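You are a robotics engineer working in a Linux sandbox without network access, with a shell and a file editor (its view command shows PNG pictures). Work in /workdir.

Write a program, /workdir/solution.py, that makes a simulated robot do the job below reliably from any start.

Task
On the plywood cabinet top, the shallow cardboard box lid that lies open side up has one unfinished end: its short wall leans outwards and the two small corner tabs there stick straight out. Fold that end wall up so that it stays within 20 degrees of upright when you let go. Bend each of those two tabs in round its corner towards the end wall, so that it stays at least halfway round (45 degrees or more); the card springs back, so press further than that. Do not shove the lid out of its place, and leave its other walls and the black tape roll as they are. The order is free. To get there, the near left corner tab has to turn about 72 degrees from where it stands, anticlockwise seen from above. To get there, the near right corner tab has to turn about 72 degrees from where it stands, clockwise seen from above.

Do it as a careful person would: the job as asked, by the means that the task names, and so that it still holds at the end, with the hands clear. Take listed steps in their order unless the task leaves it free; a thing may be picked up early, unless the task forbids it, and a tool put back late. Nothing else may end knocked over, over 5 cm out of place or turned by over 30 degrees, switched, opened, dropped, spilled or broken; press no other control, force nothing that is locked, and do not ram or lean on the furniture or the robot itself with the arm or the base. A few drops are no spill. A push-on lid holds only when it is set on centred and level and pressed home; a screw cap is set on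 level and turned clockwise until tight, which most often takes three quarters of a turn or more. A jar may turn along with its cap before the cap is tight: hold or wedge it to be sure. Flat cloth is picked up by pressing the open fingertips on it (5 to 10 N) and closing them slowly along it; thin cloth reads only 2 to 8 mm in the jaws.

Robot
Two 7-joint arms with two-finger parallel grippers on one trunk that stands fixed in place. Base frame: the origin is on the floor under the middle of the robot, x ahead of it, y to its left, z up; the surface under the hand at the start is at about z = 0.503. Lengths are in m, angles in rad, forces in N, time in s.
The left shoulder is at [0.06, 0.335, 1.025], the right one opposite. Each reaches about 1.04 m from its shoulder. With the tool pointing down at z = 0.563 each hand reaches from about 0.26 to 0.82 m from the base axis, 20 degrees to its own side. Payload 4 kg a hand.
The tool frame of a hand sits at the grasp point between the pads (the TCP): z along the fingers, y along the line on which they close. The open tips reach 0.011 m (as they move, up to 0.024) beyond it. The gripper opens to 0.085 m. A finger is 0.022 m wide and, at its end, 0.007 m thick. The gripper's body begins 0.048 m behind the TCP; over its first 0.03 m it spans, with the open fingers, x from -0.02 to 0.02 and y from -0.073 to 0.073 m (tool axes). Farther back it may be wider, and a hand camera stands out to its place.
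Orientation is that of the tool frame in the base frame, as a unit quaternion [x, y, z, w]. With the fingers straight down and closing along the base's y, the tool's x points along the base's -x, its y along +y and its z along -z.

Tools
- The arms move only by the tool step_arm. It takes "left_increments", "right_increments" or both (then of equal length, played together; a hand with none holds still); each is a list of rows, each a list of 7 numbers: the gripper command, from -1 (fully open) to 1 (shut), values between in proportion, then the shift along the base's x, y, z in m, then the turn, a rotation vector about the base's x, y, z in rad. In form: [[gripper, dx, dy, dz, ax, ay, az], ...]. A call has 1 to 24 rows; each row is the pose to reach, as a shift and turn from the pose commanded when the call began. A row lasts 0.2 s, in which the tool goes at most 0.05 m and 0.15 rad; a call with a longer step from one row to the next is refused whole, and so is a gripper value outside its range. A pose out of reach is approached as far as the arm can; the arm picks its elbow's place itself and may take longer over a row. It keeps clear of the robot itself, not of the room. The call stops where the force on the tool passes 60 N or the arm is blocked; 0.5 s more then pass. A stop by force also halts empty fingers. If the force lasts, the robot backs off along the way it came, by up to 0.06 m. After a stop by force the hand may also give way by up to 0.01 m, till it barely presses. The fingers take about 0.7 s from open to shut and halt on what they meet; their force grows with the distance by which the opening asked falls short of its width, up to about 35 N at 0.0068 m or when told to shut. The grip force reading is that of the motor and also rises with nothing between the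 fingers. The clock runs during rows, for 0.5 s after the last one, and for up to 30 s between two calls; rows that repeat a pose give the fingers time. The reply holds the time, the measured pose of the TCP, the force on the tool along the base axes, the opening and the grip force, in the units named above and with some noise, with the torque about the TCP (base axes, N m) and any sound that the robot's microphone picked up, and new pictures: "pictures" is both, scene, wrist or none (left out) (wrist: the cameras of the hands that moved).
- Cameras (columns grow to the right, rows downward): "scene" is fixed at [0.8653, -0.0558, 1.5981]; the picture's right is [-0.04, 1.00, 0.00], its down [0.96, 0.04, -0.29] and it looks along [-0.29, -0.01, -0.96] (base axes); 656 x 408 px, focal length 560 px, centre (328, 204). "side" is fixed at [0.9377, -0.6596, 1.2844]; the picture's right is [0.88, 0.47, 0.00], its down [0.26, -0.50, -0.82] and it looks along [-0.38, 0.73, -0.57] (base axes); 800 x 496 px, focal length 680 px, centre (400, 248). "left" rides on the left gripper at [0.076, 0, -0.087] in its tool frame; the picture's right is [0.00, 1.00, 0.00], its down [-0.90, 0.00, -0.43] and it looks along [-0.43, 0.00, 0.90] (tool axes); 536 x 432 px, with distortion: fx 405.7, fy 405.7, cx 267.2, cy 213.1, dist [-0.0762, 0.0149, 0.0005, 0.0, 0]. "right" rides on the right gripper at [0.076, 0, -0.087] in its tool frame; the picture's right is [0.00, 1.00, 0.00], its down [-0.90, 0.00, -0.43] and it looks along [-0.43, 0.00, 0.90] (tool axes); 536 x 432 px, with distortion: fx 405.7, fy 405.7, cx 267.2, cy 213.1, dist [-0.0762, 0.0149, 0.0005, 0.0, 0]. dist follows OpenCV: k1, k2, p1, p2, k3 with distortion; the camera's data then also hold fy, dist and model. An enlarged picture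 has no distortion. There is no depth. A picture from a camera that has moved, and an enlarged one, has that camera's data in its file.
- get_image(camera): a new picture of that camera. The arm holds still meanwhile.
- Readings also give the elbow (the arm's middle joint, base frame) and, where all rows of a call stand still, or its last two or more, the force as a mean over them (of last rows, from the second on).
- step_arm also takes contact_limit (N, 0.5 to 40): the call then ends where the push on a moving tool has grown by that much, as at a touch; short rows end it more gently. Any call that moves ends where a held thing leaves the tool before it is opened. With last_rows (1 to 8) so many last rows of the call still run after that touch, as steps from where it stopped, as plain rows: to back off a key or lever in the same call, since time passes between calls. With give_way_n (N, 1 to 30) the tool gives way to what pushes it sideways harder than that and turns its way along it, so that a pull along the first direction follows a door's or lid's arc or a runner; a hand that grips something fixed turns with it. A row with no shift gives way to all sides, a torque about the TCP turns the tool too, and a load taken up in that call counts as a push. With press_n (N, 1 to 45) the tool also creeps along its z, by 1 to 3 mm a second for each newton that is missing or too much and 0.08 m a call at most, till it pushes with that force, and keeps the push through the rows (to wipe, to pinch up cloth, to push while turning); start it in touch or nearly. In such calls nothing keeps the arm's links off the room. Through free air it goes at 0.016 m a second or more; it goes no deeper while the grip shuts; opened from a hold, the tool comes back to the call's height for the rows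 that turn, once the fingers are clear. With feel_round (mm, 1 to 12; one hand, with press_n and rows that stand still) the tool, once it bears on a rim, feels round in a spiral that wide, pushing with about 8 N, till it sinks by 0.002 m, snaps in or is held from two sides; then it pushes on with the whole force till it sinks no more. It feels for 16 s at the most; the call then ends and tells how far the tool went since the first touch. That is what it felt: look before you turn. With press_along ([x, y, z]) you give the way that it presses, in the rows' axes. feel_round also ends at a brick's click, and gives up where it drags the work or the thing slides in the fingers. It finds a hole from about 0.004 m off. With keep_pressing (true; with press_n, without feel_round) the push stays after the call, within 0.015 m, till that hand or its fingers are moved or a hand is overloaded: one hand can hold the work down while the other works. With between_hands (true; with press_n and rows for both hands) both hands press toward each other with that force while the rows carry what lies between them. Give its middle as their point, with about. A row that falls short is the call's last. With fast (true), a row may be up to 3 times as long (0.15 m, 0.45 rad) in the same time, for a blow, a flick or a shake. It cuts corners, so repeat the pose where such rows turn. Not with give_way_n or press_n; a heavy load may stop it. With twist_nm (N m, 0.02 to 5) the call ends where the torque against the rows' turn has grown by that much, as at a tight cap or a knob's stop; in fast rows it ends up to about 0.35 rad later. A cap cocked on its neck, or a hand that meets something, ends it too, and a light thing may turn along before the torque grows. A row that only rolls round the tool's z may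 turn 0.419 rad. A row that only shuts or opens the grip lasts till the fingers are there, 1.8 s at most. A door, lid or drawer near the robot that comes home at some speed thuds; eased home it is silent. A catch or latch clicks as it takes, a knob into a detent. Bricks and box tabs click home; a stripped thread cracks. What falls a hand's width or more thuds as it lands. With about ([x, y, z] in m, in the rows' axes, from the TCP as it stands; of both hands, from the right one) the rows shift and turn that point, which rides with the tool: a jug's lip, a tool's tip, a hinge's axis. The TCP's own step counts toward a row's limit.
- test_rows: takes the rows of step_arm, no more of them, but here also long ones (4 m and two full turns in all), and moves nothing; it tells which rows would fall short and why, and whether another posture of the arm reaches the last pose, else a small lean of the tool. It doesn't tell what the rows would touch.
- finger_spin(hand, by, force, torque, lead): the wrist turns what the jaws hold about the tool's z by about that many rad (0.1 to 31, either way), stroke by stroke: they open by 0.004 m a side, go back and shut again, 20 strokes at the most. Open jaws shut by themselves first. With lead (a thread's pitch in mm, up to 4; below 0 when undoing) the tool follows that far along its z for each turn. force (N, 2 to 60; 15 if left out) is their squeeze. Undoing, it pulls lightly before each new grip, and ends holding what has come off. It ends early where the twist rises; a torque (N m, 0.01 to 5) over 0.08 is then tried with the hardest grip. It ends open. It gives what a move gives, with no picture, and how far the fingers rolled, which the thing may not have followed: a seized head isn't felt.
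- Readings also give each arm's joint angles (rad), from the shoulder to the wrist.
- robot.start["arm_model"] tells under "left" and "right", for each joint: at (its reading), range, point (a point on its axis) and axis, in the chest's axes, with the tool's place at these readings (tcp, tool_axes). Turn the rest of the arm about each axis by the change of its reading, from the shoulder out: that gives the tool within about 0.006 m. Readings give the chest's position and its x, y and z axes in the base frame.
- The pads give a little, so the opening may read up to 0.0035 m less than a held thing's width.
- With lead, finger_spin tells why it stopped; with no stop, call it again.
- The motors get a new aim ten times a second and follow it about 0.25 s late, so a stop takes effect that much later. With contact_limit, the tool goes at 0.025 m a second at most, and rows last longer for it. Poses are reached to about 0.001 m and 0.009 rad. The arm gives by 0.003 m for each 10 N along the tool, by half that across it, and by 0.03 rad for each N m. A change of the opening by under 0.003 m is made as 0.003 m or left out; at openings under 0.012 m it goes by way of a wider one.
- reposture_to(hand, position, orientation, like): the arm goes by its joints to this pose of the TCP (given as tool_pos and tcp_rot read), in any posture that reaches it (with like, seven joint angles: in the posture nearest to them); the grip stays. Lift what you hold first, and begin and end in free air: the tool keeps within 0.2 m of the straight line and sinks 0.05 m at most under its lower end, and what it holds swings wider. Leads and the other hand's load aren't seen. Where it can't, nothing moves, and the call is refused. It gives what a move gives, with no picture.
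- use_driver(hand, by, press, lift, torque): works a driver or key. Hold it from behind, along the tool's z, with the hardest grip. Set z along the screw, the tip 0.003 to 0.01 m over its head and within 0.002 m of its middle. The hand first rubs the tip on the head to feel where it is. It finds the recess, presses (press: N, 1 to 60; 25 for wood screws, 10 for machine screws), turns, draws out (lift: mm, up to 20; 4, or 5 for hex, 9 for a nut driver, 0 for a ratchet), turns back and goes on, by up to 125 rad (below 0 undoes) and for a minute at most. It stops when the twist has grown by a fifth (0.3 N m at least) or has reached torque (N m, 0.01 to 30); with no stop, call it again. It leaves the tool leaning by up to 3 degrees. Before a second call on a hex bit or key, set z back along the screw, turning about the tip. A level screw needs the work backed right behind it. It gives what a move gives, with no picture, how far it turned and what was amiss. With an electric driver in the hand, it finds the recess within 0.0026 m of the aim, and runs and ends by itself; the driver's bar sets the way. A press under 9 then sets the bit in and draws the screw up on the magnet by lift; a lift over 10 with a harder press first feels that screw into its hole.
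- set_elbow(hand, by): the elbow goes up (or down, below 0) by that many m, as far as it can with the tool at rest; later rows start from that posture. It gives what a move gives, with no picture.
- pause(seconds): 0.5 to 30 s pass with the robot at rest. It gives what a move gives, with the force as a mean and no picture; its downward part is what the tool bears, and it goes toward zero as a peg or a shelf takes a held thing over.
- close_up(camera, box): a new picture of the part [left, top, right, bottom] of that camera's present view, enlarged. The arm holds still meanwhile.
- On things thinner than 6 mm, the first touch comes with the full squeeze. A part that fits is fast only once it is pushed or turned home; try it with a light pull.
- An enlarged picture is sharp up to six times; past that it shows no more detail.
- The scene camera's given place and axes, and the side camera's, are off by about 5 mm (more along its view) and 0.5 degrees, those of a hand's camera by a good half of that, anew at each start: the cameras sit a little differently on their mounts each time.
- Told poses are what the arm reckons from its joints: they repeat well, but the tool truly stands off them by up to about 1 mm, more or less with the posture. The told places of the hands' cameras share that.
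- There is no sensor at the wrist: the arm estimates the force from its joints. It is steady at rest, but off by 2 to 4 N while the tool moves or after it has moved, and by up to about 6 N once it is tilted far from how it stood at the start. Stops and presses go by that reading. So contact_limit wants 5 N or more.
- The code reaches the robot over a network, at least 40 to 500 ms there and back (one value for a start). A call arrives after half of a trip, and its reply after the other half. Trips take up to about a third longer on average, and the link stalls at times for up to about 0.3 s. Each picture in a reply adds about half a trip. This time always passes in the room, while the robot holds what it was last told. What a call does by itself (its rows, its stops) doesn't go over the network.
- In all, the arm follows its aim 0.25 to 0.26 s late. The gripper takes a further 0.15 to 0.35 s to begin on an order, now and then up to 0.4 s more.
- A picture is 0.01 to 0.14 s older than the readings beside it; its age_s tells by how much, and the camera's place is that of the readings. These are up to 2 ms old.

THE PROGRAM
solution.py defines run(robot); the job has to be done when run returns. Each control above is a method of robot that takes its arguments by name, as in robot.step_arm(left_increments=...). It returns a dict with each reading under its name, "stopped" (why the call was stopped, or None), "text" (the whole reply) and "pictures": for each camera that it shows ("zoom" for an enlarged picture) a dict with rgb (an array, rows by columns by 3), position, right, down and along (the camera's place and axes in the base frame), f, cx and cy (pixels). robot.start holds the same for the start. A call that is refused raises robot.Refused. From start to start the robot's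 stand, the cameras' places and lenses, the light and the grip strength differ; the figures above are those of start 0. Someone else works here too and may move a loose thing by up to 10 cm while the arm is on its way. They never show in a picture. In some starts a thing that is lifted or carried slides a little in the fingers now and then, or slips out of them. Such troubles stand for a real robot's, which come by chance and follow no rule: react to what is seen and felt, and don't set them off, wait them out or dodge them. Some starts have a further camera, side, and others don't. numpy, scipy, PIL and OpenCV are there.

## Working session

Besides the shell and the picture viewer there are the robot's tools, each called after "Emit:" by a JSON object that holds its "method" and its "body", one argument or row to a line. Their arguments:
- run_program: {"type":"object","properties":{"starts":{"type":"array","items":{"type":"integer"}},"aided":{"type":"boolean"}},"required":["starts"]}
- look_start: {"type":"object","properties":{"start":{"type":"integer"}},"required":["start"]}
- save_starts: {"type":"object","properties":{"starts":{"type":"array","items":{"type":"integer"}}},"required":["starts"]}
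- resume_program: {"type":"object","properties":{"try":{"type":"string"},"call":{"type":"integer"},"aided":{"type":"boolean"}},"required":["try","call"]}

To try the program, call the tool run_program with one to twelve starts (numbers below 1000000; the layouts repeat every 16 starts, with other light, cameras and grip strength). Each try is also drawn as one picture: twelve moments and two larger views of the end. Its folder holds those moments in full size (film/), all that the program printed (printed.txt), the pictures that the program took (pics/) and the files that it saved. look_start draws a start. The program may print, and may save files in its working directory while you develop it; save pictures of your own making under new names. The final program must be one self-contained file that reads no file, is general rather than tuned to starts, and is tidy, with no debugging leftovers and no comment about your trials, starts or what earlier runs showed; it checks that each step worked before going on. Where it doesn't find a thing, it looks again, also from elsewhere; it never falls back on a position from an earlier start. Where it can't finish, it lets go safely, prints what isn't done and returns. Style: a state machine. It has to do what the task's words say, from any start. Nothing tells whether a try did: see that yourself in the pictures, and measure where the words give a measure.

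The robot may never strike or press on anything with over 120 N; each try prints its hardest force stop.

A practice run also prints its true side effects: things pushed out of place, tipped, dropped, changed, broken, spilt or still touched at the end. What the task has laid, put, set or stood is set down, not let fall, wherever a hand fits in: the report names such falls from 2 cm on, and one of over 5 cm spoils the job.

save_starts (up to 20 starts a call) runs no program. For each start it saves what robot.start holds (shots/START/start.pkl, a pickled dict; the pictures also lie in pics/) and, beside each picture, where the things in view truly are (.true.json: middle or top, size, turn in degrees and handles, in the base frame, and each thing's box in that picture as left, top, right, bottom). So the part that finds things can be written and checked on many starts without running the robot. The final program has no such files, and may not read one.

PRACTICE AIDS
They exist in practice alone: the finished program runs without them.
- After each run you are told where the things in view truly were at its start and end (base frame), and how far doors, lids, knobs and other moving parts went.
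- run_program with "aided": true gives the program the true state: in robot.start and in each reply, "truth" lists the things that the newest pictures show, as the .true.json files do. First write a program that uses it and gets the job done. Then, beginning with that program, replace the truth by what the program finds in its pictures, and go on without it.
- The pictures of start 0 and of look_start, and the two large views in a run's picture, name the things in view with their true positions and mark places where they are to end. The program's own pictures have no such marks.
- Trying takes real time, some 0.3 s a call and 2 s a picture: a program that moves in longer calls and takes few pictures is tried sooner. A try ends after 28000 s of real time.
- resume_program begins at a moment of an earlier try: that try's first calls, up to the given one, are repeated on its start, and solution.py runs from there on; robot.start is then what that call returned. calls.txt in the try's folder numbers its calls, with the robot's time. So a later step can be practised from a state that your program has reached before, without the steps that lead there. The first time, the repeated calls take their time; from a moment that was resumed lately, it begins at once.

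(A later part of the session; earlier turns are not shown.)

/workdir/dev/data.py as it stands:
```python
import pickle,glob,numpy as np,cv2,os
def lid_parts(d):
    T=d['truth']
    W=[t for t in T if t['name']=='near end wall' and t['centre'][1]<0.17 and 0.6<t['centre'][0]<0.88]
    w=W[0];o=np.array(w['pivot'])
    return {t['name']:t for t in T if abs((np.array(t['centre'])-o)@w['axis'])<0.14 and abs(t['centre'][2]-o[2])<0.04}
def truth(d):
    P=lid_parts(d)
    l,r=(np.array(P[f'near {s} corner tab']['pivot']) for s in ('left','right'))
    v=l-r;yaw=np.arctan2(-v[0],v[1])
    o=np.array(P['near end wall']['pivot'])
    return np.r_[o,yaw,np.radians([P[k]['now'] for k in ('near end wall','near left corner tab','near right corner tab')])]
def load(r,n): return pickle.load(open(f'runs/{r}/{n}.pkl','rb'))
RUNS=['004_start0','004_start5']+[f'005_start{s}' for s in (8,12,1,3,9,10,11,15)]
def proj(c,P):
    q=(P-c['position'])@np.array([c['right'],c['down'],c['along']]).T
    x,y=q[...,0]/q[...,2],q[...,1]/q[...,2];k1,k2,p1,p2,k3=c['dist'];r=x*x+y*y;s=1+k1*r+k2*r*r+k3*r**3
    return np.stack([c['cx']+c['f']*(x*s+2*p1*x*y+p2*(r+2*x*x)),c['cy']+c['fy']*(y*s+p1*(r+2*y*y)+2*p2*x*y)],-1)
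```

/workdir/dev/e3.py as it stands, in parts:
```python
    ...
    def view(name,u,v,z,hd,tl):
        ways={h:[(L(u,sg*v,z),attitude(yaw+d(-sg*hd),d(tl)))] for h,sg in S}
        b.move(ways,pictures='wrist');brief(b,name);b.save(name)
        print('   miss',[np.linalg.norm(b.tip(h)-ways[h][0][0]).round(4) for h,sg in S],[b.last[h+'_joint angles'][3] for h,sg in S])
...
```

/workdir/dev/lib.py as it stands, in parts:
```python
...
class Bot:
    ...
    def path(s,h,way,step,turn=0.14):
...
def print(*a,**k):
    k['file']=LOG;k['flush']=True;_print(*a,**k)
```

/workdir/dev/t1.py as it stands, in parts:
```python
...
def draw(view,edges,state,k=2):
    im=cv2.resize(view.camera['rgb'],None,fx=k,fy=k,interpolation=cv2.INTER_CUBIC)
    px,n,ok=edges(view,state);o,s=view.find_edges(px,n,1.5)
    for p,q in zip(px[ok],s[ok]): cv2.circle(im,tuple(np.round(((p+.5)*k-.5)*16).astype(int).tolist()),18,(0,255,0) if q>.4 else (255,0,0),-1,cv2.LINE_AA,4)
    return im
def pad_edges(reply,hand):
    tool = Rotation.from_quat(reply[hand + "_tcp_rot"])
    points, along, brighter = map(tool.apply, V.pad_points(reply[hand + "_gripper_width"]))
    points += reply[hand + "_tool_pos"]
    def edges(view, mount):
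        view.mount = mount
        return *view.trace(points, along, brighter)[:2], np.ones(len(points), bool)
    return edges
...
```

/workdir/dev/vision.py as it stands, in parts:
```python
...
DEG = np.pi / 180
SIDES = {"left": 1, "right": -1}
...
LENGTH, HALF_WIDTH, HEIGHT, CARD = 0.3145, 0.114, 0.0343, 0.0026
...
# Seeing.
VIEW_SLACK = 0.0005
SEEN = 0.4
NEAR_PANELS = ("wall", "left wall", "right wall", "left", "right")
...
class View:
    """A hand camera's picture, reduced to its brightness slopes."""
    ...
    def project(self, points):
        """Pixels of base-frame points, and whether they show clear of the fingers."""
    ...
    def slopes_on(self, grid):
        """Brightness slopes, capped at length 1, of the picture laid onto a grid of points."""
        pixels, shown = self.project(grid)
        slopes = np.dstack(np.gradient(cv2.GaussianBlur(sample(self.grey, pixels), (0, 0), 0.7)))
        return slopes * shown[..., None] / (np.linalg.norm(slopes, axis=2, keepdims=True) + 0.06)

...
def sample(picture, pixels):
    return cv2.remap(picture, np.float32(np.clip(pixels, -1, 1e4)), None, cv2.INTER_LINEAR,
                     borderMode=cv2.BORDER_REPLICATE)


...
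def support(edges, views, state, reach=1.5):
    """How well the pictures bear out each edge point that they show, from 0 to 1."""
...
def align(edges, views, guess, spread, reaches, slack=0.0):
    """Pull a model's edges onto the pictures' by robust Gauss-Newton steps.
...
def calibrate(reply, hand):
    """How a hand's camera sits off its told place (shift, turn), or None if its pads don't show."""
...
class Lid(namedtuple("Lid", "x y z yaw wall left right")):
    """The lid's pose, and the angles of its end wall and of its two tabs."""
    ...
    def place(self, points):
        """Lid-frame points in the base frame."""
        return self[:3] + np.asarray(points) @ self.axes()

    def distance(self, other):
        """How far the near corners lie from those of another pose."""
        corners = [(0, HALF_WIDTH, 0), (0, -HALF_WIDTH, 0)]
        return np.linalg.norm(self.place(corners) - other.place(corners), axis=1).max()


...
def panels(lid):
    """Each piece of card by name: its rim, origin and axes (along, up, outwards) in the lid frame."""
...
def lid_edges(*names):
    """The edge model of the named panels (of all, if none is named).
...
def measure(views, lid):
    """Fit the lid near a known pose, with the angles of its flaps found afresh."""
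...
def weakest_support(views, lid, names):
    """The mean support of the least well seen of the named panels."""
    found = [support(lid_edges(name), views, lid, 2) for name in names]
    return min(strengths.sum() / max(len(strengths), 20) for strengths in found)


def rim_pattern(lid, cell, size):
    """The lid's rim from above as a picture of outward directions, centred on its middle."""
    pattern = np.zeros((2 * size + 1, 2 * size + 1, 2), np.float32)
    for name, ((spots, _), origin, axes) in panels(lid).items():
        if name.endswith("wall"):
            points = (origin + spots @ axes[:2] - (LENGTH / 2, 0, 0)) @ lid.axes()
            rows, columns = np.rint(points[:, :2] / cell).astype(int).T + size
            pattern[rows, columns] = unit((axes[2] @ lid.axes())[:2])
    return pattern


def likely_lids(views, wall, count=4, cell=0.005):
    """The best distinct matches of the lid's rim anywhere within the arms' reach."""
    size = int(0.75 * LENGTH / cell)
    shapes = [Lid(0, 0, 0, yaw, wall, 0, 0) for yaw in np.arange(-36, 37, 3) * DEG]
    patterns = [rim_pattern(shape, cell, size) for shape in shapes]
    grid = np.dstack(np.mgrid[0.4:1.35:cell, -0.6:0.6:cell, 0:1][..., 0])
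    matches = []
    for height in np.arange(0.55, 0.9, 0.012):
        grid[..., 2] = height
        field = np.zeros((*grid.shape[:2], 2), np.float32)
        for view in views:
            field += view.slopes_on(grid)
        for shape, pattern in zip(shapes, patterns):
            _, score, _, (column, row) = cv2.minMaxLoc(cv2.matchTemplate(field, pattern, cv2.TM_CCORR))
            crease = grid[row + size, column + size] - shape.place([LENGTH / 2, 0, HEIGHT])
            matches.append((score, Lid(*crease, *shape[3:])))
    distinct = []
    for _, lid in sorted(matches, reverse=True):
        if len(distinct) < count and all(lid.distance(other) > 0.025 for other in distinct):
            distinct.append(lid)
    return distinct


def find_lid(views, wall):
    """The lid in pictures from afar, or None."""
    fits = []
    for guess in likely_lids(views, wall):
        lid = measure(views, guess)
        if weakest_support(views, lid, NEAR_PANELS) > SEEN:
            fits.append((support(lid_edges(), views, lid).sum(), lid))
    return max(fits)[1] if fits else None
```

View /workdir/dev/t.png

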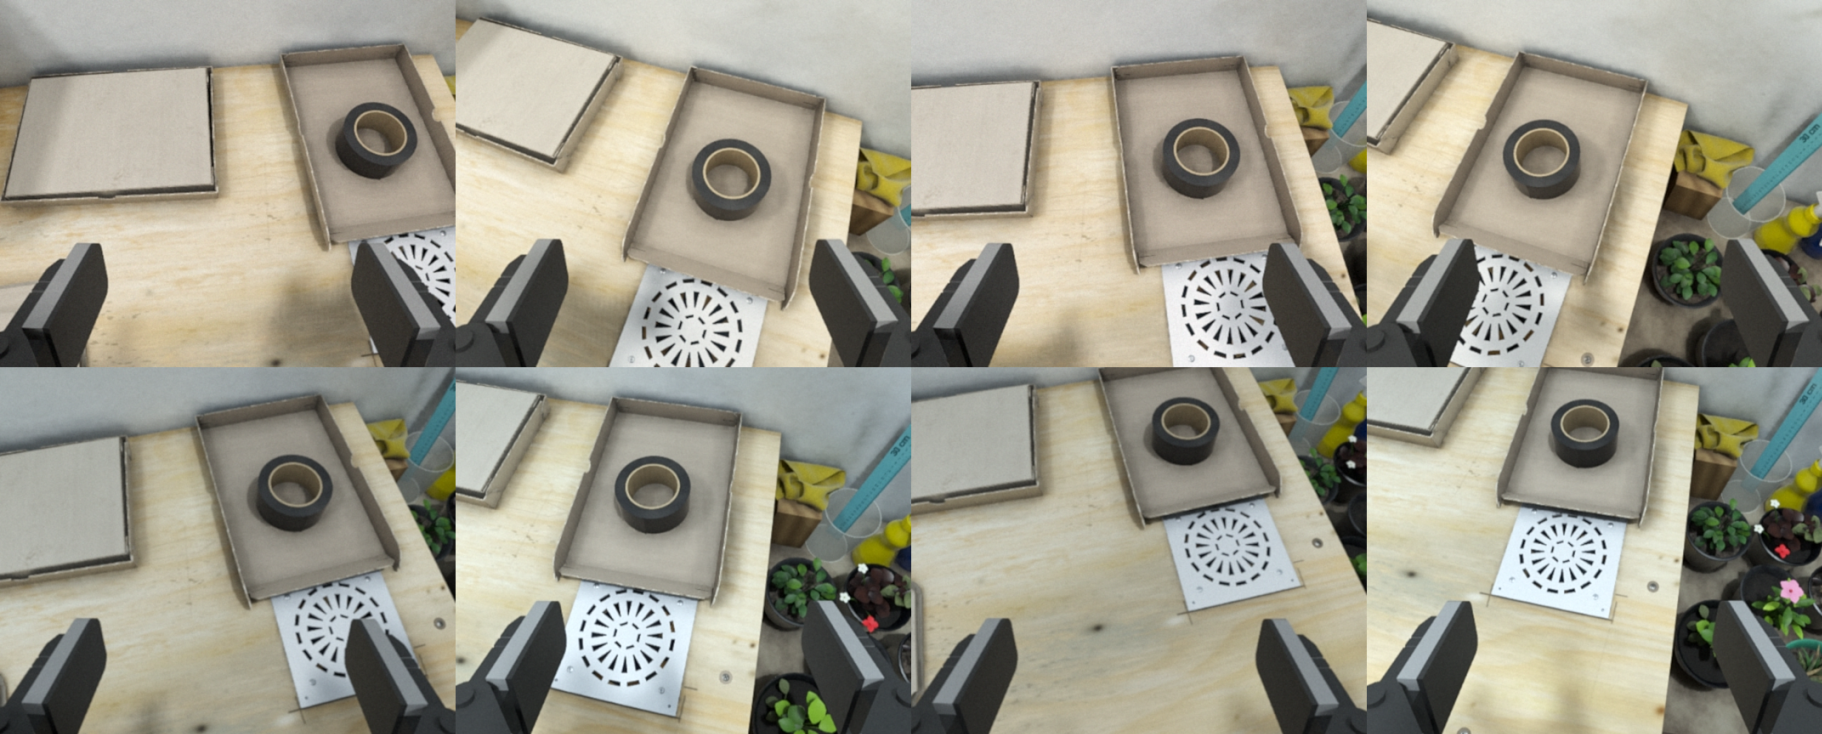

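```bash
cd /workdir && cat >> dev/data.py <<'E'
SRUNS=[f'006_start{s}' for s in (0,2,4,5,6,7,13,14)]
def truth_any(r):
    for n in ('s0','s1','s3','v0','v1'):
        try: return truth(load(r,n))
        except Exception: pass
E
cat > dev/t5.py <<'E'
import sys;sys.path.insert(0,'dev')
from t1 import *
MM=pickle.load(open('dev/mounts.pkl','rb'))
for r in SRUNS:
    MM[r]={}
    for h in SIDES:
        o=[]
        for n in ('s3','s2','s1','s0'):
            d=load(r,n);m=calibrate(d,h);o.append(np.r_[m[:3]*1e3,100*support(pad_edges(d,h),[View(d,h,m)],m).mean()])
        MM[r][h]=m;print(r,h,*o)
pickle.dump(MM,open('dev/mounts.pkl','wb'))
E
cat > dev/t6.py <<'E'
import sys;sys.path.insert(0,'dev')
from t1 import *
MM=pickle.load(open('dev/mounts.pkl','rb'))
cell=0.005
grid = np.dstack(np.mgrid[0.4:1.35:cell, -0.6:0.6:cell, 0:1][..., 0])
for r,n in [(r,'v0') for r in RUNS]+[(r,n) for r in SRUNS for n in ('s0','s1','s2','s3')]:
    d=load(r,n);views=[View(d,h,MM[r][h]) for h in SIDES];t=truth_any(r)
    H=np.arange(0.5,0.9,0.004);S=[];t0=time.time()
    for z in H:
        grid[...,2]=z
        a,b=(v.slopes_on(grid) for v in views)
        both=a.any(2)&b.any(2)
        S.append((a*b).sum()/np.sqrt(both.sum()+500))
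    S=np.array(S);i=S.argmax()
    print(r,n,round((H[i]-t[2])*1e3),S[i].round(1),S[abs(H-t[2]-.02)>.05].max().round(1),round(time.time()-t0,1))
E
python dev/t5.py; python dev/t6.py
```

```text
006_start0 left [ 2.   2.3  2.2 99. ] [ 1.9  2.1  2.2 98.2] [ 2.   1.7  2.5 97.3] [ 1.9  1.9  2.6 99.1]
006_start0 right [-0.2 -0.7 -2.3 88.3] [-0.1 -0.9 -2.5 94.1] [-0.1 -0.8 -2.1 80.8] [-0.2 -1.  -2.1 93.7]
006_start2 left [-0.7 -0.2  0.1 98.2] [-0.7 -0.6  0.  97.2] [-0.8 -0.5  0.3 98.1] [-0.8 -0.8  0.1 98.2]
006_start2 right [ 2.5 -2.1 -3.7 90.9] [ 2.5 -2.2 -3.7 94.3] [ 2.3 -2.4 -3.7 77.6] [ 2.4 -2.3 -3.5 93.7]
006_start4 left [-1.   1.7  0.8 94.6] [-0.7  1.7  0.6 96.2] [-0.8  1.5  0.9 92.8] [-0.5  1.9  0.4 91.9]
006_start4 right [-1.  -3.4 -4.4 84.4] [-1.3 -3.3 -4.1 96.5] [-1.2 -4.  -3.5 72.6] [-1.1 -3.6 -3.4 81.7]
006_start5 left [ 0.1 -0.4  5.8 89.9] [-0.  -0.2  5.6 91.9] [ 0.1 -0.   5.8 86.6] [-0.3 -0.   5.8 93.2]
006_start5 right [-2.2 -0.6  4.3 84.8] [-2.2 -0.8  4.3 88.4] [-2.2 -0.9  4.2 78. ] [-2.1 -0.9  4.3 94.6]
006_start6 left [ 1.8 -3.3  3.3 89.8] [ 2.  -3.3  3.1 89.5] [ 1.9 -3.7  3.3 86.6] [ 1.9 -3.7  3.5 87.5]
006_start6 right [-0.5  0.6  0.5 82.3] [-0.3  0.2  0.8 93.4] [-0.5  0.6  0.8 83.5] [-0.4  0.5  0.7 82. ]
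006_start7 left [ 1.2 -4.1  5.2 89.2] [ 1.4 -4.2  5.6 88.3] [ 1.4 -4.1  5.7 88.6] [ 1.4 -4.   5.4 89.2]
006_start7 right [-1.1 -3.3  2.6 82.5] [-1.1 -3.   2.5 91.1] [-0.9 -3.3  2.9 71. ] [-0.9 -3.3  2.6 77.5]
006_start13 left [ 1.6  1.6 -3.8 99. ] [ 1.5  1.4 -3.9 99. ] [ 1.8  1.3 -3.7 99. ] [ 1.7  1.5 -3.7 98.1]
006_start13 right [-1.8 -0.3  0.8 86. ] [-1.4 -0.3  0.6 96.7] [-1.5 -0.4  0.9 74. ] [-1.4 -0.8  0.6 79.3]
006_start14 left [ 2.   3.2  3.9 97.5] [ 2.   3.2  3.6 96.9] [ 1.8  3.4  3.5 94.6] [ 1.7  3.5  3.6 97.2]
006_start14 right [ 1.2 -3.1  3.5 85.5] [ 1.1 -2.8  3.8 92.8] [ 1.2 -2.8  3.8 80. ] [ 1.8 -3.5  2.2 64.2]
004_start0 v0 -1 11.1 1.9 0.7
004_start5 v0 -5 9.2 2.9 0.7
005_start8 v0 -2 9.9 2.3 0.7
005_start12 v0 -4 12.0 2.4 0.7
005_start1 v0 -3 11.4 3.0 0.7
005_start3 v0 -1 10.8 2.5 0.7
005_start9 v0 4 10.5 2.0 0.7
005_start10 v0 4 9.4 2.3 0.8
005_start11 v0 1 10.7 2.5 0.7
005_start15 v0 -6 10.7 2.0 0.7
006_start0 s0 -1 13.7 6.2 0.7
006_start0 s1 -1 12.0 5.3 0.6
006_start0 s2 -1 12.3 6.7 0.5
006_start0 s3 -5 15.9 5.1 0.5
006_start2 s0 0 11.1 5.7 0.5
006_start2 s1 -4 10.4 4.9 0.5
006_start2 s2 32 10.0 6.3 0.5
006_start2 s3 0 13.5 4.5 0.5
006_start4 s0 1 11.4 5.9 0.5
006_start4 s1 1 10.6 5.3 0.5
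006_start4 s2 1 11.1 7.1 0.6
006_start4 s3 -3 13.9 5.3 0.6
006_start5 s0 -5 10.8 6.6 0.6
006_start5 s1 -5 10.0 5.8 0.7
006_start5 s2 27 10.0 6.8 0.7
006_start5 s3 -5 12.8 5.7 0.7
006_start6 s0 1 13.6 6.0 0.7
006_start6 s1 5 12.0 6.0 0.8
006_start6 s2 1 14.1 7.8 0.8
006_start6 s3 1 14.4 5.1 0.8
006_start7 s0 -6 12.6 7.9 0.8
006_start7 s1 -2 12.1 5.7 0.8
006_start7 s2 -2 12.1 8.4 0.8
006_start7 s3 -2 14.4 5.2 0.8
006_start13 s0 0 12.6 6.7 0.8
006_start13 s1 -4 11.3 6.5 0.8
006_start13 s2 -4 12.7 8.5 0.8
006_start13 s3 -4 14.4 6.0 0.8
006_start14 s0 2 12.4 4.7 0.8
006_start14 s1 6 11.2 4.8 0.8
006_start14 s2 6 12.8 6.5 0.7
006_start14 s3 6 14.5 4.7 0.6
```

```bash
cd /workdir && python - <<'E'
s=open('dev/vision.py').read()
a=s.index('def likely_lids');b=s.index('def find_lid')
s=s[:a]+'''def level_grid(height):
    """A level grid of points over all that lies ahead within the arms' reach."""
    grid = np.dstack(np.mgrid[0.4:1.35:CELL, -0.6:0.6:CELL, 0:1][..., 0])
    return grid + (0, 0, height)


def top_height(views):
    """The level on which two pictures agree best: the cabinet top, or a box on it."""
    def agreement(height):
        first, second = (view.slopes_on(level_grid(height)) for view in views)
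        return np.sum(first * second) / np.sqrt(np.count_nonzero(first * second) + 1000)
    return max(np.arange(0.5, 0.9, 0.004), key=agreement)


def likely_lids(views, wall, count=3):
    """The best distinct matches of the lid's rim on the cabinet top."""
    shapes = [Lid(0, 0, 0, yaw, wall, 0, 0) for yaw in np.arange(-36, 37, 2) * DEG]
    patterns = [rim_pattern(shape) for shape in shapes]
    size = len(patterns[0]) // 2
    matches = []
    for height in top_height(views) + np.arange(-0.01, HEIGHT + 0.015, 0.006):
        grid = level_grid(height)
        field = np.float32(sum(view.slopes_on(grid) for view in views))
        for shape, pattern in zip(shapes, patterns):
            _, score, _, (column, row) = cv2.minMaxLoc(cv2.matchTemplate(field, pattern, cv2.TM_CCORR))
            crease = grid[row + size, column + size] - shape.place([LENGTH / 2, 0, HEIGHT])
            matches.append((score, Lid(*crease, *shape[3:])))
    distinct = []
    for _, lid in sorted(matches, reverse=True):
        if len(distinct) < count and all(lid.distance(other) > 0.02 for other in distinct):
            distinct.append(lid)
    return distinct


'''+s[b:]
s=s.replace('''def rim_pattern(lid, cell, size):
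    """The lid's rim from above as a picture of outward directions, centred on its middle."""
''','''def rim_pattern(lid):
    """The lid's rim from above as a picture of outward directions, centred on its middle."""
    size = int(0.75 * LENGTH / CELL)
''').replace("points[:, :2] / cell","points[:, :2] / CELL").replace("VIEW_SLACK = 0.0005","CELL = 0.005\nVIEW_SLACK = 0.0005")
open('dev/vision.py','w').write(s)
E
cat > dev/t3.py <<'E'
import sys;sys.path.insert(0,'dev')
from t1 import *
from multiprocessing import Pool
cv2.setNumThreads(1)
MM=pickle.load(open('dev/mounts.pkl','rb'))
def err(f,t): f=np.array(f);return np.r_[(f-t)[:3]*1e3,(f-t)[3:]/DEG]
def sups(views,f): return [int(100*weakest_support(views,f,[n])) for n in NEAR_PANELS+('far wall',)]
def job(a):
    r,n=a
    views=[View(load(r,n),h,MM[r][h]) for h in SIDES];t=truth_any(r);t0=time.time()
    C=likely_lids(views,45*DEG);t1=time.time()
    o=[]
    for c in C[::-1]:
        f=measure(views,c);o.insert(0,(int(c.distance(Lid(*t))*1e3),int(f.distance(Lid(*t))*1e3),int(support(lid_edges(),views,f).sum())))
    return f'{r} {n} {o} {err(C[0],t)[:4]} {err(f,t)} {sups(views,f)} {t1-t0:.0f} {time.time()-t1:.0f}'
if __name__=='__main__':
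    for l in Pool(os.cpu_count()).imap(job,[(r,'v0') for r in RUNS]+[(r,n) for r in SRUNS for n in ('s0','s1','s2','s3')]): print(l)
E
nproc; OMP_NUM_THREADS=1 OPENBLAS_NUM_THREADS=1 python dev/t3.py
```

```text
2
004_start0 v0 [(16, 21, 440), (48, 37, 253), (397, 398, 251)] [-13.9  -4.   -3.3   1.2] [-21.5   2.8   0.6   0.1  38.4  87.   87. ] [75, 91, 90, 83, 58, 0] 1 1
004_start5 v0 [(397, 397, 254), (8, 3, 397), (381, 377, 197)] [135.1 368.3 -49.3  -5.3] [128.  372.  -43.3  -4.5  38.1  88.   83.1] [86, 1, 55, 72, 63, 0] 1 1
005_start8 v0 [(15, 8, 412), (20, 8, 412), (310, 309, 180)] [ -8.4   7.6 -10.3  -0.7] [-8.4 -0.1 -1.   0.  57.5 93.3 94.1] [35, 95, 96, 49, 50, 26] 2 1
005_start12 v0 [(359, 357, 218), (19, 22, 437), (346, 356, 217)] [-159.9 -318.   -36.3   -1.4] [-152.6 -318.7  -42.4   -1.5   66.9   -7.1  -23. ] [32, 67, 25, 88, 0, 25] 2 1
005_start1 v0 [(18, 22, 447), (318, 313, 204), (308, 312, 198)] [-10.9   5.  -11.3  -1.2] [-22.4  -2.4  -1.5  -0.1  40.   87.6  86.9] [70, 93, 95, 69, 49, 23] 2 1
005_start3 v0 [(310, 310, 178), (17, 27, 285), (334, 334, 151)] [ -31.2 -305.   -39.3   -3.5] [ -27.7 -306.7  -37.5   -1.9   84.5  -27.8  -23. ] [40, 69, 0, 32, 0, 20] 2 1
005_start9 v0 [(20, 21, 291), (16, 25, 456), (100, 98, 184)] [ -8.4   8.4 -16.3  -0.8] [-18.8   5.4  -6.5   0.3  37.2  83.9  84.5] [70, 45, 53, 75, 58, 59] 2 1
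005_start10 v0 [(13, 21, 455), (110, 111, 147), (20, 21, 456)] [-11.2  -6.   -4.3  -0.2] [-21.5   0.8   0.2   0.1  83.1  93.6  84.2] [40, 93, 90, 32, 32, 63] 2 1
005_start11 v0 [(19, 24, 467), (115, 107, 123), (33, 26, 463)] [-10.2   7.  -13.3  -1. ] [-23.7  -0.8  -1.   -0.2  83.5  95.9  94.2] [38, 94, 90, 29, 20, 67] 2 1
005_start15 v0 [(15, 3, 441), (28, 3, 441), (309, 313, 151)] [-9.9 -6.  -8.3  0.5] [  3.1   0.8  -0.9  -0.1 -15.   -1.7  -1.4] [74, 96, 97, 73, 86, 0] 2 1
006_start0 s0 [(16, 22, 667), (20, 22, 667), (27, 2, 631)] [-13.9  -4.   -3.3   1.2] [-22.1   2.9   0.2   0.2  39.5  90.9  90.1] [76, 97, 94, 87, 84, 66] 2 1
006_start0 s1 [(16, 21, 610), (28, 3, 556), (33, 3, 556)] [-13.4   6.4  -3.3  -0.8] [-21.3   2.7  -0.5   0.2  39.   89.   88.8] [81, 93, 89, 81, 74, 65] 2 1
006_start0 s2 [(388, 388, 325), (388, 386, 295), (387, 388, 250)] [138.1 357.3 -45.3  -4.8] [135.9 355.9 -64.9  -4.4  63.7 109.6 107. ] [46, 8, 54, 66, 40, 56] 2 1
006_start0 s3 [(18, 27, 573), (26, 27, 574), (36, 27, 575)] [-13.9  -4.   -7.3   1.2] [-27.    3.6   0.5   0.2  43.4 100.8 101.3] [78, 93, 90, 65, 54, 76] 2 1
006_start2 s0 [(55, 15, 529), (11, 20, 554), (12, 2, 583)] [ 45.8  -2.  -26.3   1.5] [ 14.8   0.8  -0.9   0.2  -8.6 -11.3   2.6] [16, 94, 93, 62, 45, 98] 2 1
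006_start2 s1 [(14, 15, 478), (47, 16, 467), (13, 16, 467)] [-9.2 -7.  -0.3  1.5] [ 15.4   0.6  -1.2   0.1 -34.   -5.4  13. ] [56, 95, 91, 67, 62, 98] 2 1
006_start2 s2 [(29, 25, 400), (154, 162, 256), (171, 163, 257)] [-9.2 13.5 23.7 -0.5] [ -5.4  14.2  20.5   0.   -6.2  -1.9 -23. ] [86, 83, 92, 41, 0, 99] 2 1
006_start2 s3 [(23, 26, 642), (22, 26, 644), (31, 2, 625)] [-19.2  -7.   -2.3   1.5] [-26.2   1.8  -0.4   0.2  42.4  97.4  98.4] [74, 96, 90, 69, 54, 75] 2 1
006_start4 s0 [(7, 13, 476), (16, 1, 503), (21, 21, 498)] [ 4.8  1.5  4.7 -0.3] [12.9 -0.5 -1.9 -0.1 -6.4 -1.  -8.4] [19, 96, 95, 68, 65, 98] 2 1
006_start4 s1 [(23, 10, 386), (13, 13, 516), (22, 3, 492)] [-15.2 -14.    4.7   1.7] [ 1.2 -4.9  9.6 -0.4 39.7 -4.6 65.4] [12, 95, 28, 88, 44, 99] 2 1
006_start4 s2 [(51, 47, 308), (58, 47, 308), (383, 388, 282)] [ 40.1   7.  -25.3  -2.3] [ 38.6   0.4 -28.2  -0.   90.3  18.4 -23. ] [14, 39, 69, 55, 0, 98] 2 1
006_start4 s3 [(25, 28, 575), (23, 28, 576), (30, 3, 572)] [-20.2  -9.   -5.3   1.7] [-27.6   0.4  -2.7  -0.1  42.6  98.1  97.8] [72, 95, 93, 71, 56, 70] 2 1
006_start5 s0 [(13, 3, 447), (11, 15, 457), (27, 15, 477)] [-11.9  -3.   -1.3   0.7] [ 2.  -0.2 -2.5  0.1 37.2 -0.9 88.4] [12, 93, 91, 97, 37, 80] 2 1
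006_start5 s1 [(13, 11, 435), (12, 16, 456), (19, 11, 436)] [-11.9  -3.   -1.3   0.7] [ 10.9  -1.3  -2.3   0.1 -36.   -2.6  -2.3] [63, 96, 95, 71, 63, 49] 2 1
006_start5 s2 [(164, 160, 213), (375, 386, 269), (385, 390, 330)] [ 10.1 163.3  -5.3  -5.3] [  1.2 159.    0.6  -4.2  32.8   5.3  76.9] [16, 48, 17, 4, 52, 69] 2 1
006_start5 s3 [(18, 24, 587), (21, 25, 591), (39, 3, 643)] [-16.9  -3.   -1.3   0.7] [-24.5   1.2  -2.7   0.1  40.3  93.6  96. ] [64, 92, 90, 69, 64, 64] 2 1
006_start6 s0 [(23, 22, 574), (16, 22, 578), (42, 1, 559)] [-16.2  11.   -1.3  -2.5] [-22.2  -0.2  -1.5  -0.1  37.8  86.2  86.7] [68, 92, 94, 80, 67, 54] 2 1
006_start6 s1 [(21, 1, 658), (19, 23, 623), (45, 1, 656)] [-16.2  -9.5   8.7  -0.5] [  0.2   0.6  -1.3  -0.2 -13.3  -0.6  -0.5] [86, 94, 88, 90, 89, 84] 2 1
006_start6 s2 [(26, 14, 381), (49, 14, 468), (20, 1, 535)] [-16.2  16.   -1.3  -2.5] [ -9.9   7.    7.5  -0.5   1.5   5.7 -23. ] [86, 54, 79, 57, 0, 86] 2 1
006_start6 s3 [(23, 21, 458), (29, 21, 458), (39, 22, 459)] [-16.2   6.   -7.3  -2.5] [-21.6  -0.6  -1.3  -0.2  31.1  84.9  85.8] [58, 92, 95, 57, 57, 40] 2 1
006_start7 s0 [(11, 3, 513), (10, 15, 454), (17, 21, 487)] [-10.2   1.5  -2.3   0.7] [ 1.3  0.9 -2.8 -0.1  0.1 -2.3 -1.2] [71, 96, 94, 70, 87, 72] 2 1
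006_start7 s1 [(8, 14, 536), (24, 33, 463), (13, 3, 586)] [ 0.1 -3.   7.7 -1.3] [13.8  0.3 -3.1 -0.1 -0.5 -7.4 -0.9] [18, 92, 88, 62, 68, 98] 2 1
006_start7 s2 [(62, 39, 262), (10, 13, 445), (376, 373, 263)] [ 50.1   2.  -34.3  -1.3] [ 25.8   2.7 -29.5  -0.1 -12.8  -7.5 -23. ] [11, 40, 67, 47, 0, 68] 2 1
006_start7 s3 [(27, 29, 539), (21, 29, 535), (29, 3, 520)] [-20.2  -9.   -4.3   2.7] [-29.4   2.   -3.    0.1  44.4 100.7 101.9] [76, 95, 93, 50, 61, 67] 2 1
006_start13 s0 [(14, 2, 539), (45, 2, 538), (19, 2, 539)] [-12.2   4.5  -2.3  -0.5] [  0.6  -0.2  -2.    0.  -13.   -0.2  -0.5] [82, 96, 98, 91, 87, 83] 2 1
006_start13 s1 [(15, 21, 594), (23, 3, 618), (52, 15, 590)] [-12.2   4.5  -6.3  -0.5] [-21.3   0.8  -2.6   0.   38.4  84.7  85.6] [72, 91, 88, 71, 71, 58] 2 1
006_start13 s2 [(59, 49, 302), (387, 392, 299), (390, 387, 238)] [ 47.7  -6.  -30.3   1.5] [ 41.    0.7 -27.6  -0.   84.1  20.3 -23. ] [11, 38, 64, 72, 0, 98] 2 1
006_start13 s3 [(19, 28, 515), (33, 28, 518), (37, 28, 517)] [-17.2  -0.5  -6.3  -0.5] [-28.7   0.   -2.8   0.   43.6 100.6 101.3] [66, 94, 92, 67, 53, 70] 2 1
006_start14 s0 [(13, 21, 511), (26, 2, 537), (33, 2, 538)] [-11.9   2.   -0.3  -0.7] [-20.9  -1.    1.6   0.1  38.5  86.7  87.4] [62, 95, 94, 83, 62, 67] 2 1
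006_start14 s1 [(22, 2, 655), (15, 22, 658), (48, 16, 434)] [-16.9  -8.    9.7  -0.7] [  1.3   0.5   1.7   0.1 -14.   -0.5  -0.4] [87, 93, 91, 88, 92, 84] 2 1
006_start14 s2 [(52, 33, 315), (16, 19, 313), (39, 17, 475)] [ 43.1   7.  -26.3  -0.7] [ 24.3   7.7 -22.1   0.1  -9.7  -0.1  41. ] [11, 47, 66, 54, 0, 88] 2 1
006_start14 s3 [(17, 27, 428), (24, 28, 545), (30, 28, 546)] [-11.9   7.   -8.3  -0.7] [-26.7   1.6   0.4   0.1  42.3 100.8  98.6] [74, 45, 61, 76, 59, 71] 2 1
```

```bash
cd /workdir && cat > dev/t7.py <<'E'
import sys;sys.path.insert(0,'dev')
from t1 import *
MM=pickle.load(open('dev/mounts.pkl','rb'))
r=sys.argv[1];n=sys.argv[2]
t=truth_any(r)
views=[View(load(r,n),h,MM[r][h]) for h in SIDES]
f=align(lid_edges('left','right','left wall','right wall'),views,t,[.003]*3+[1*DEG]+[1*DEG]*3,(4,3,2,2),0.0005)
print((f-t)[:3]*1e3)
out=[]
for v in views:
    px,_,ok=lid_edges()(v,f);c=px[ok].mean(0).astype(int)
    k=3
    a=draw(v,lid_edges(),f,k);b=cv2.resize(v.camera['rgb'],None,fx=k,fy=k,interpolation=cv2.INTER_CUBIC)
    x0=np.clip(c[0]-150,0,236)
    out.append(a[:360*k,x0*k:(x0+300)*k])
cv2.imwrite('dev/t.png',np.hstack(out)[...,::-1])
E
python dev/t7.py 006_start2 s1
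```

```text
[ 1.1  0.8 -1.3]
```

View /workdir/dev/t.png

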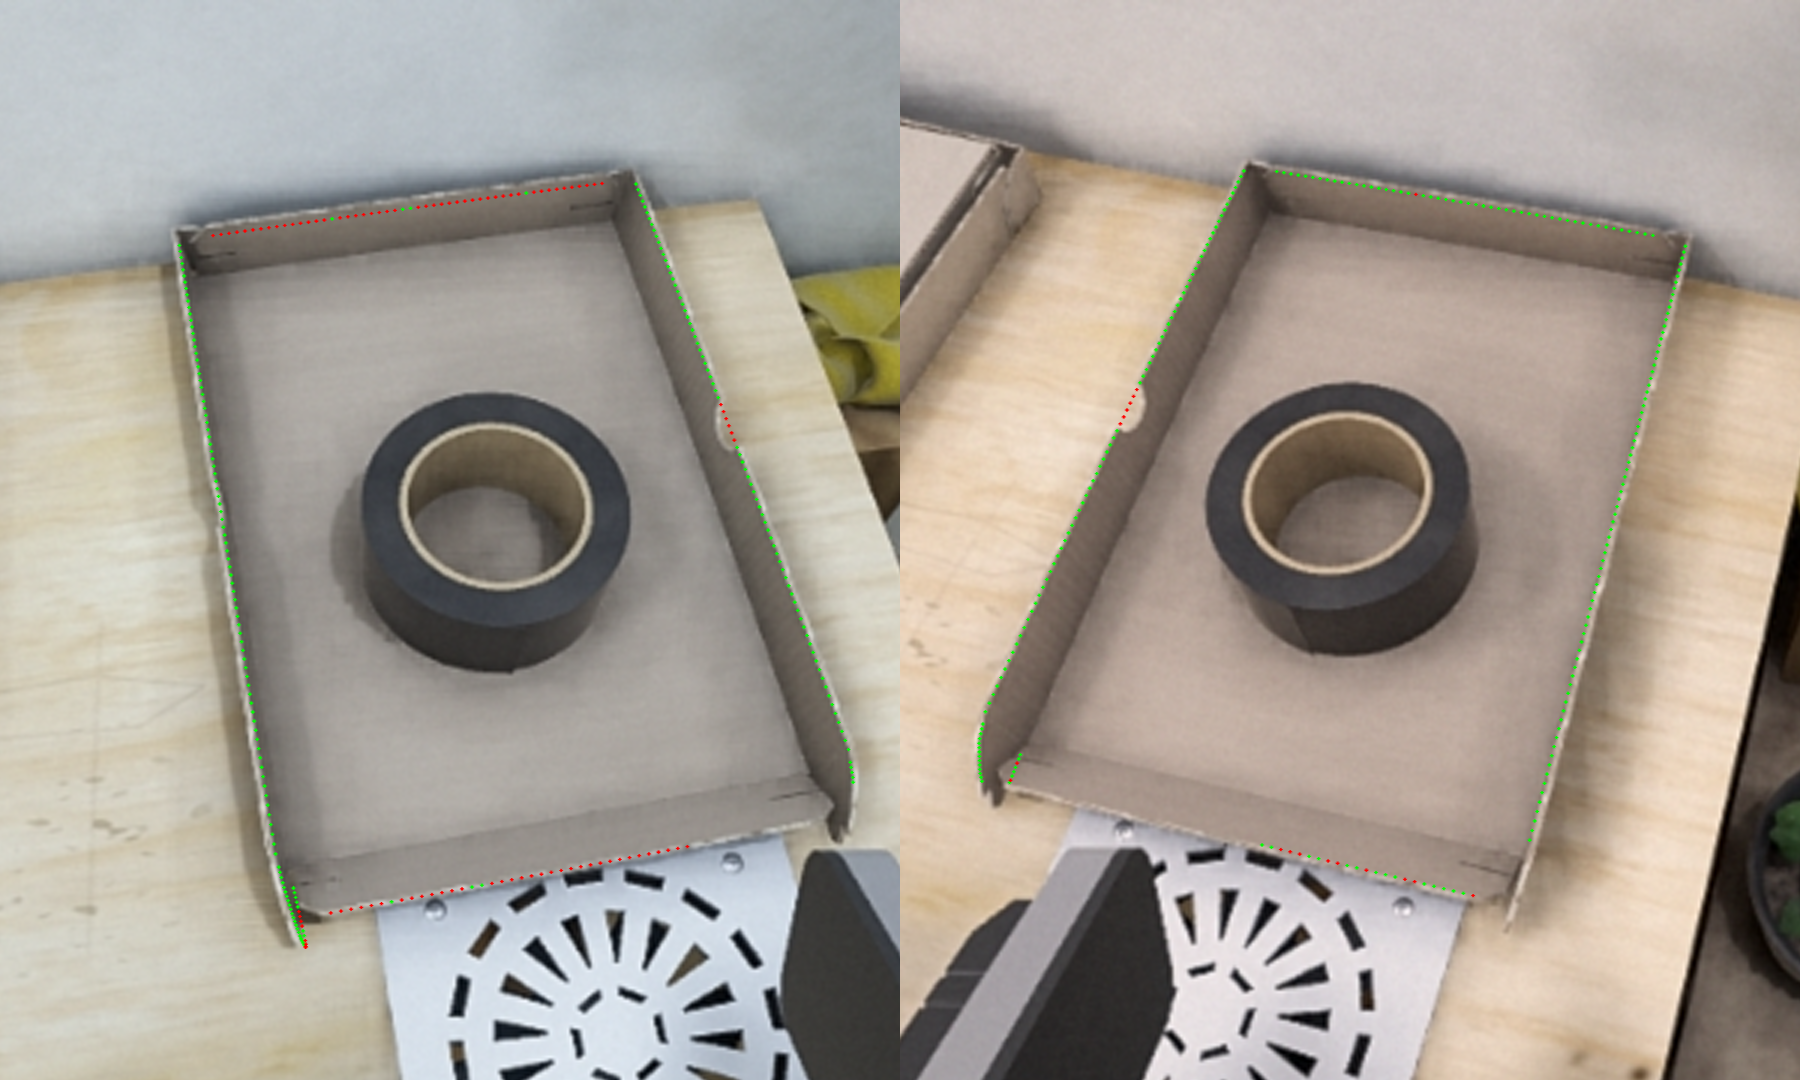

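```bash
cd /workdir && cat > dev/t8.py <<'E'
import sys;sys.path.insert(0,'dev')
from t1 import *
MM=pickle.load(open('dev/mounts.pkl','rb'))
acc={}
for r in RUNS:
    t=truth(load(r,'v1'))
    views=[View(load(r,n),h,MM[r][h]) for n in ('v1','v3') for h in SIDES]
    f=Lid(*align(lid_edges('left','right','left wall','right wall','wall'),views,t,[.003]*3+[1*DEG]+[1*DEG]*3,(6,4,3,2,2),0.0005))
    P=panels(f)
    for name,vi in (('left wall',1),('right wall',0),('far wall',0)):
        _,o,A=P[name]
        a,b=np.meshgrid(np.arange(-0.04,0.34,0.00025)-(0.15 if name=='far wall' else 0),np.arange(0.05,-0.015,-0.00025))
        pts=f.place(o+a[...,None]*A[0]+b[...,None]*A[1]-CARD/2*A[2])
        acc.setdefault(name,[]).append(sample(views[vi].camera['rgb'],views[vi].project(pts)[0]))
out=[]
for k,v in acc.items():
  for im in (np.mean(v,0),v[2]):
    im=np.uint8(np.clip(im*1.3,0,255)).copy()
    for x in range(0,im.shape[1],40): im[::5,x]=(255,0,0) if (x-160)%200==0 else (0,0,255)
    for y in range(0,im.shape[0],40): im[y,::5]=(255,0,0) if y==200 else (0,0,255)
    out.append(im)
cv2.imwrite('dev/t.png',np.vstack([out[i] for i in (0,2,4,1)])[...,::-1])
E
python dev/t8.py
```

```text
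(no output)
```

View /workdir/dev/t.png

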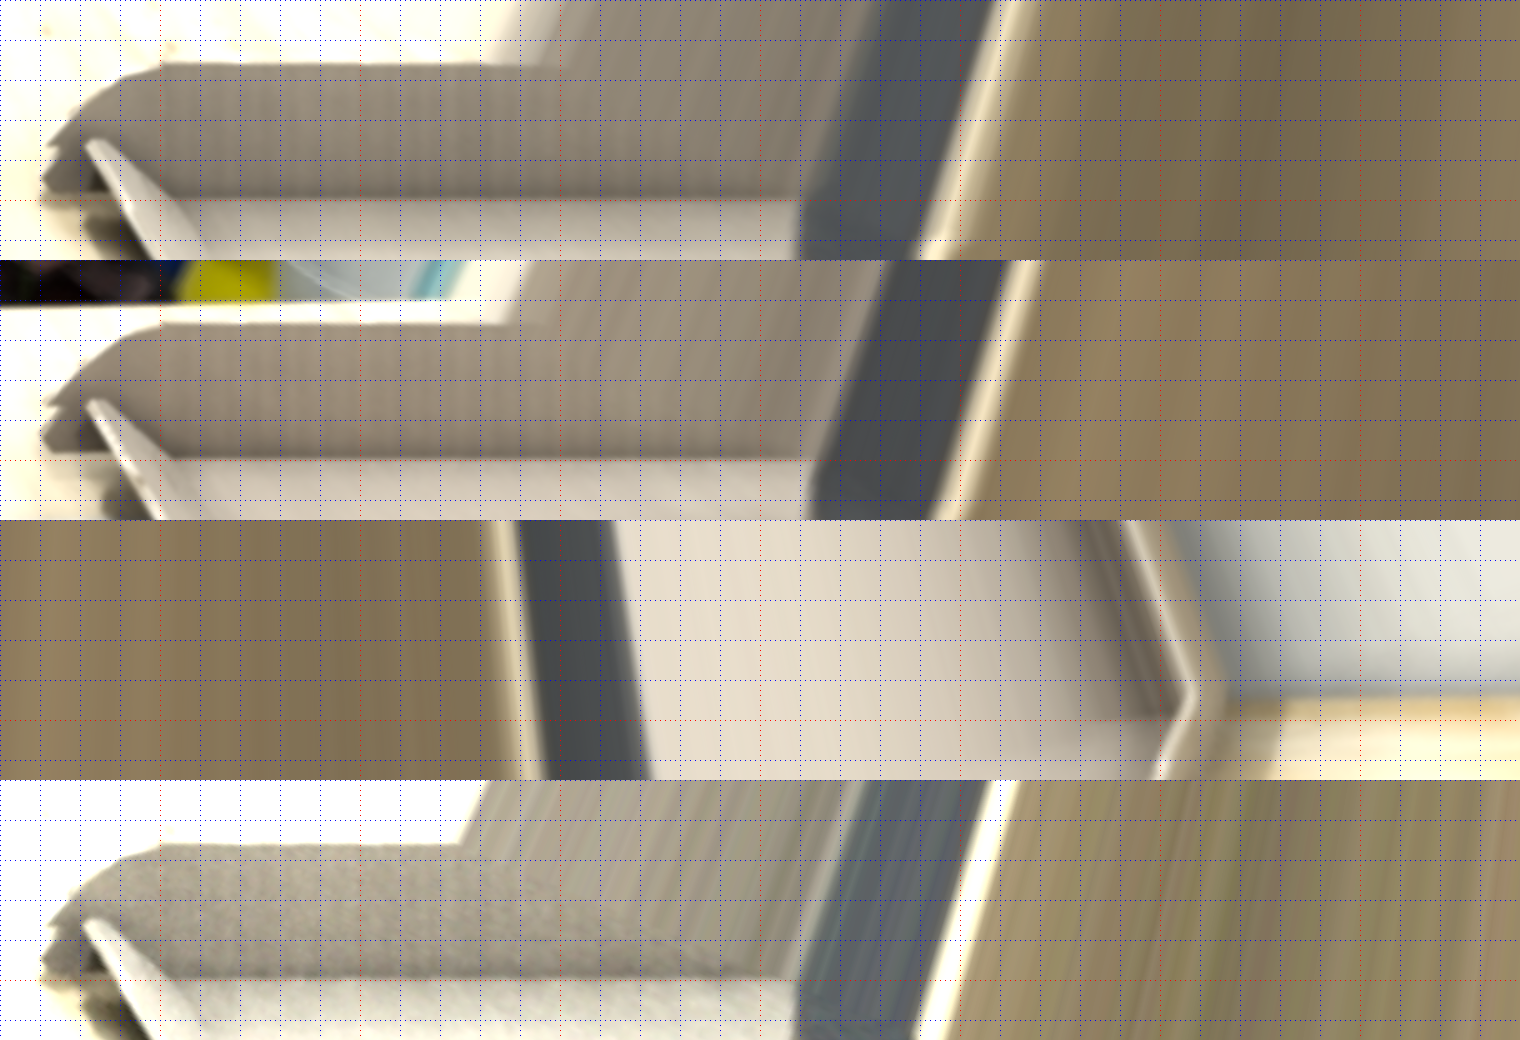

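```bash
cd /workdir && sed -i "s/for r in RUNS:/for r in SRUNS:/; s/t=truth(load(r,'v1'))/t=truth_any(r)/; s/for n in ('v1','v3')/for n in ('s1','s0','s3')/; s/'right wall','wall')/'right wall')/" dev/t8.py && python dev/t8.py
```

```text
(no output)
```

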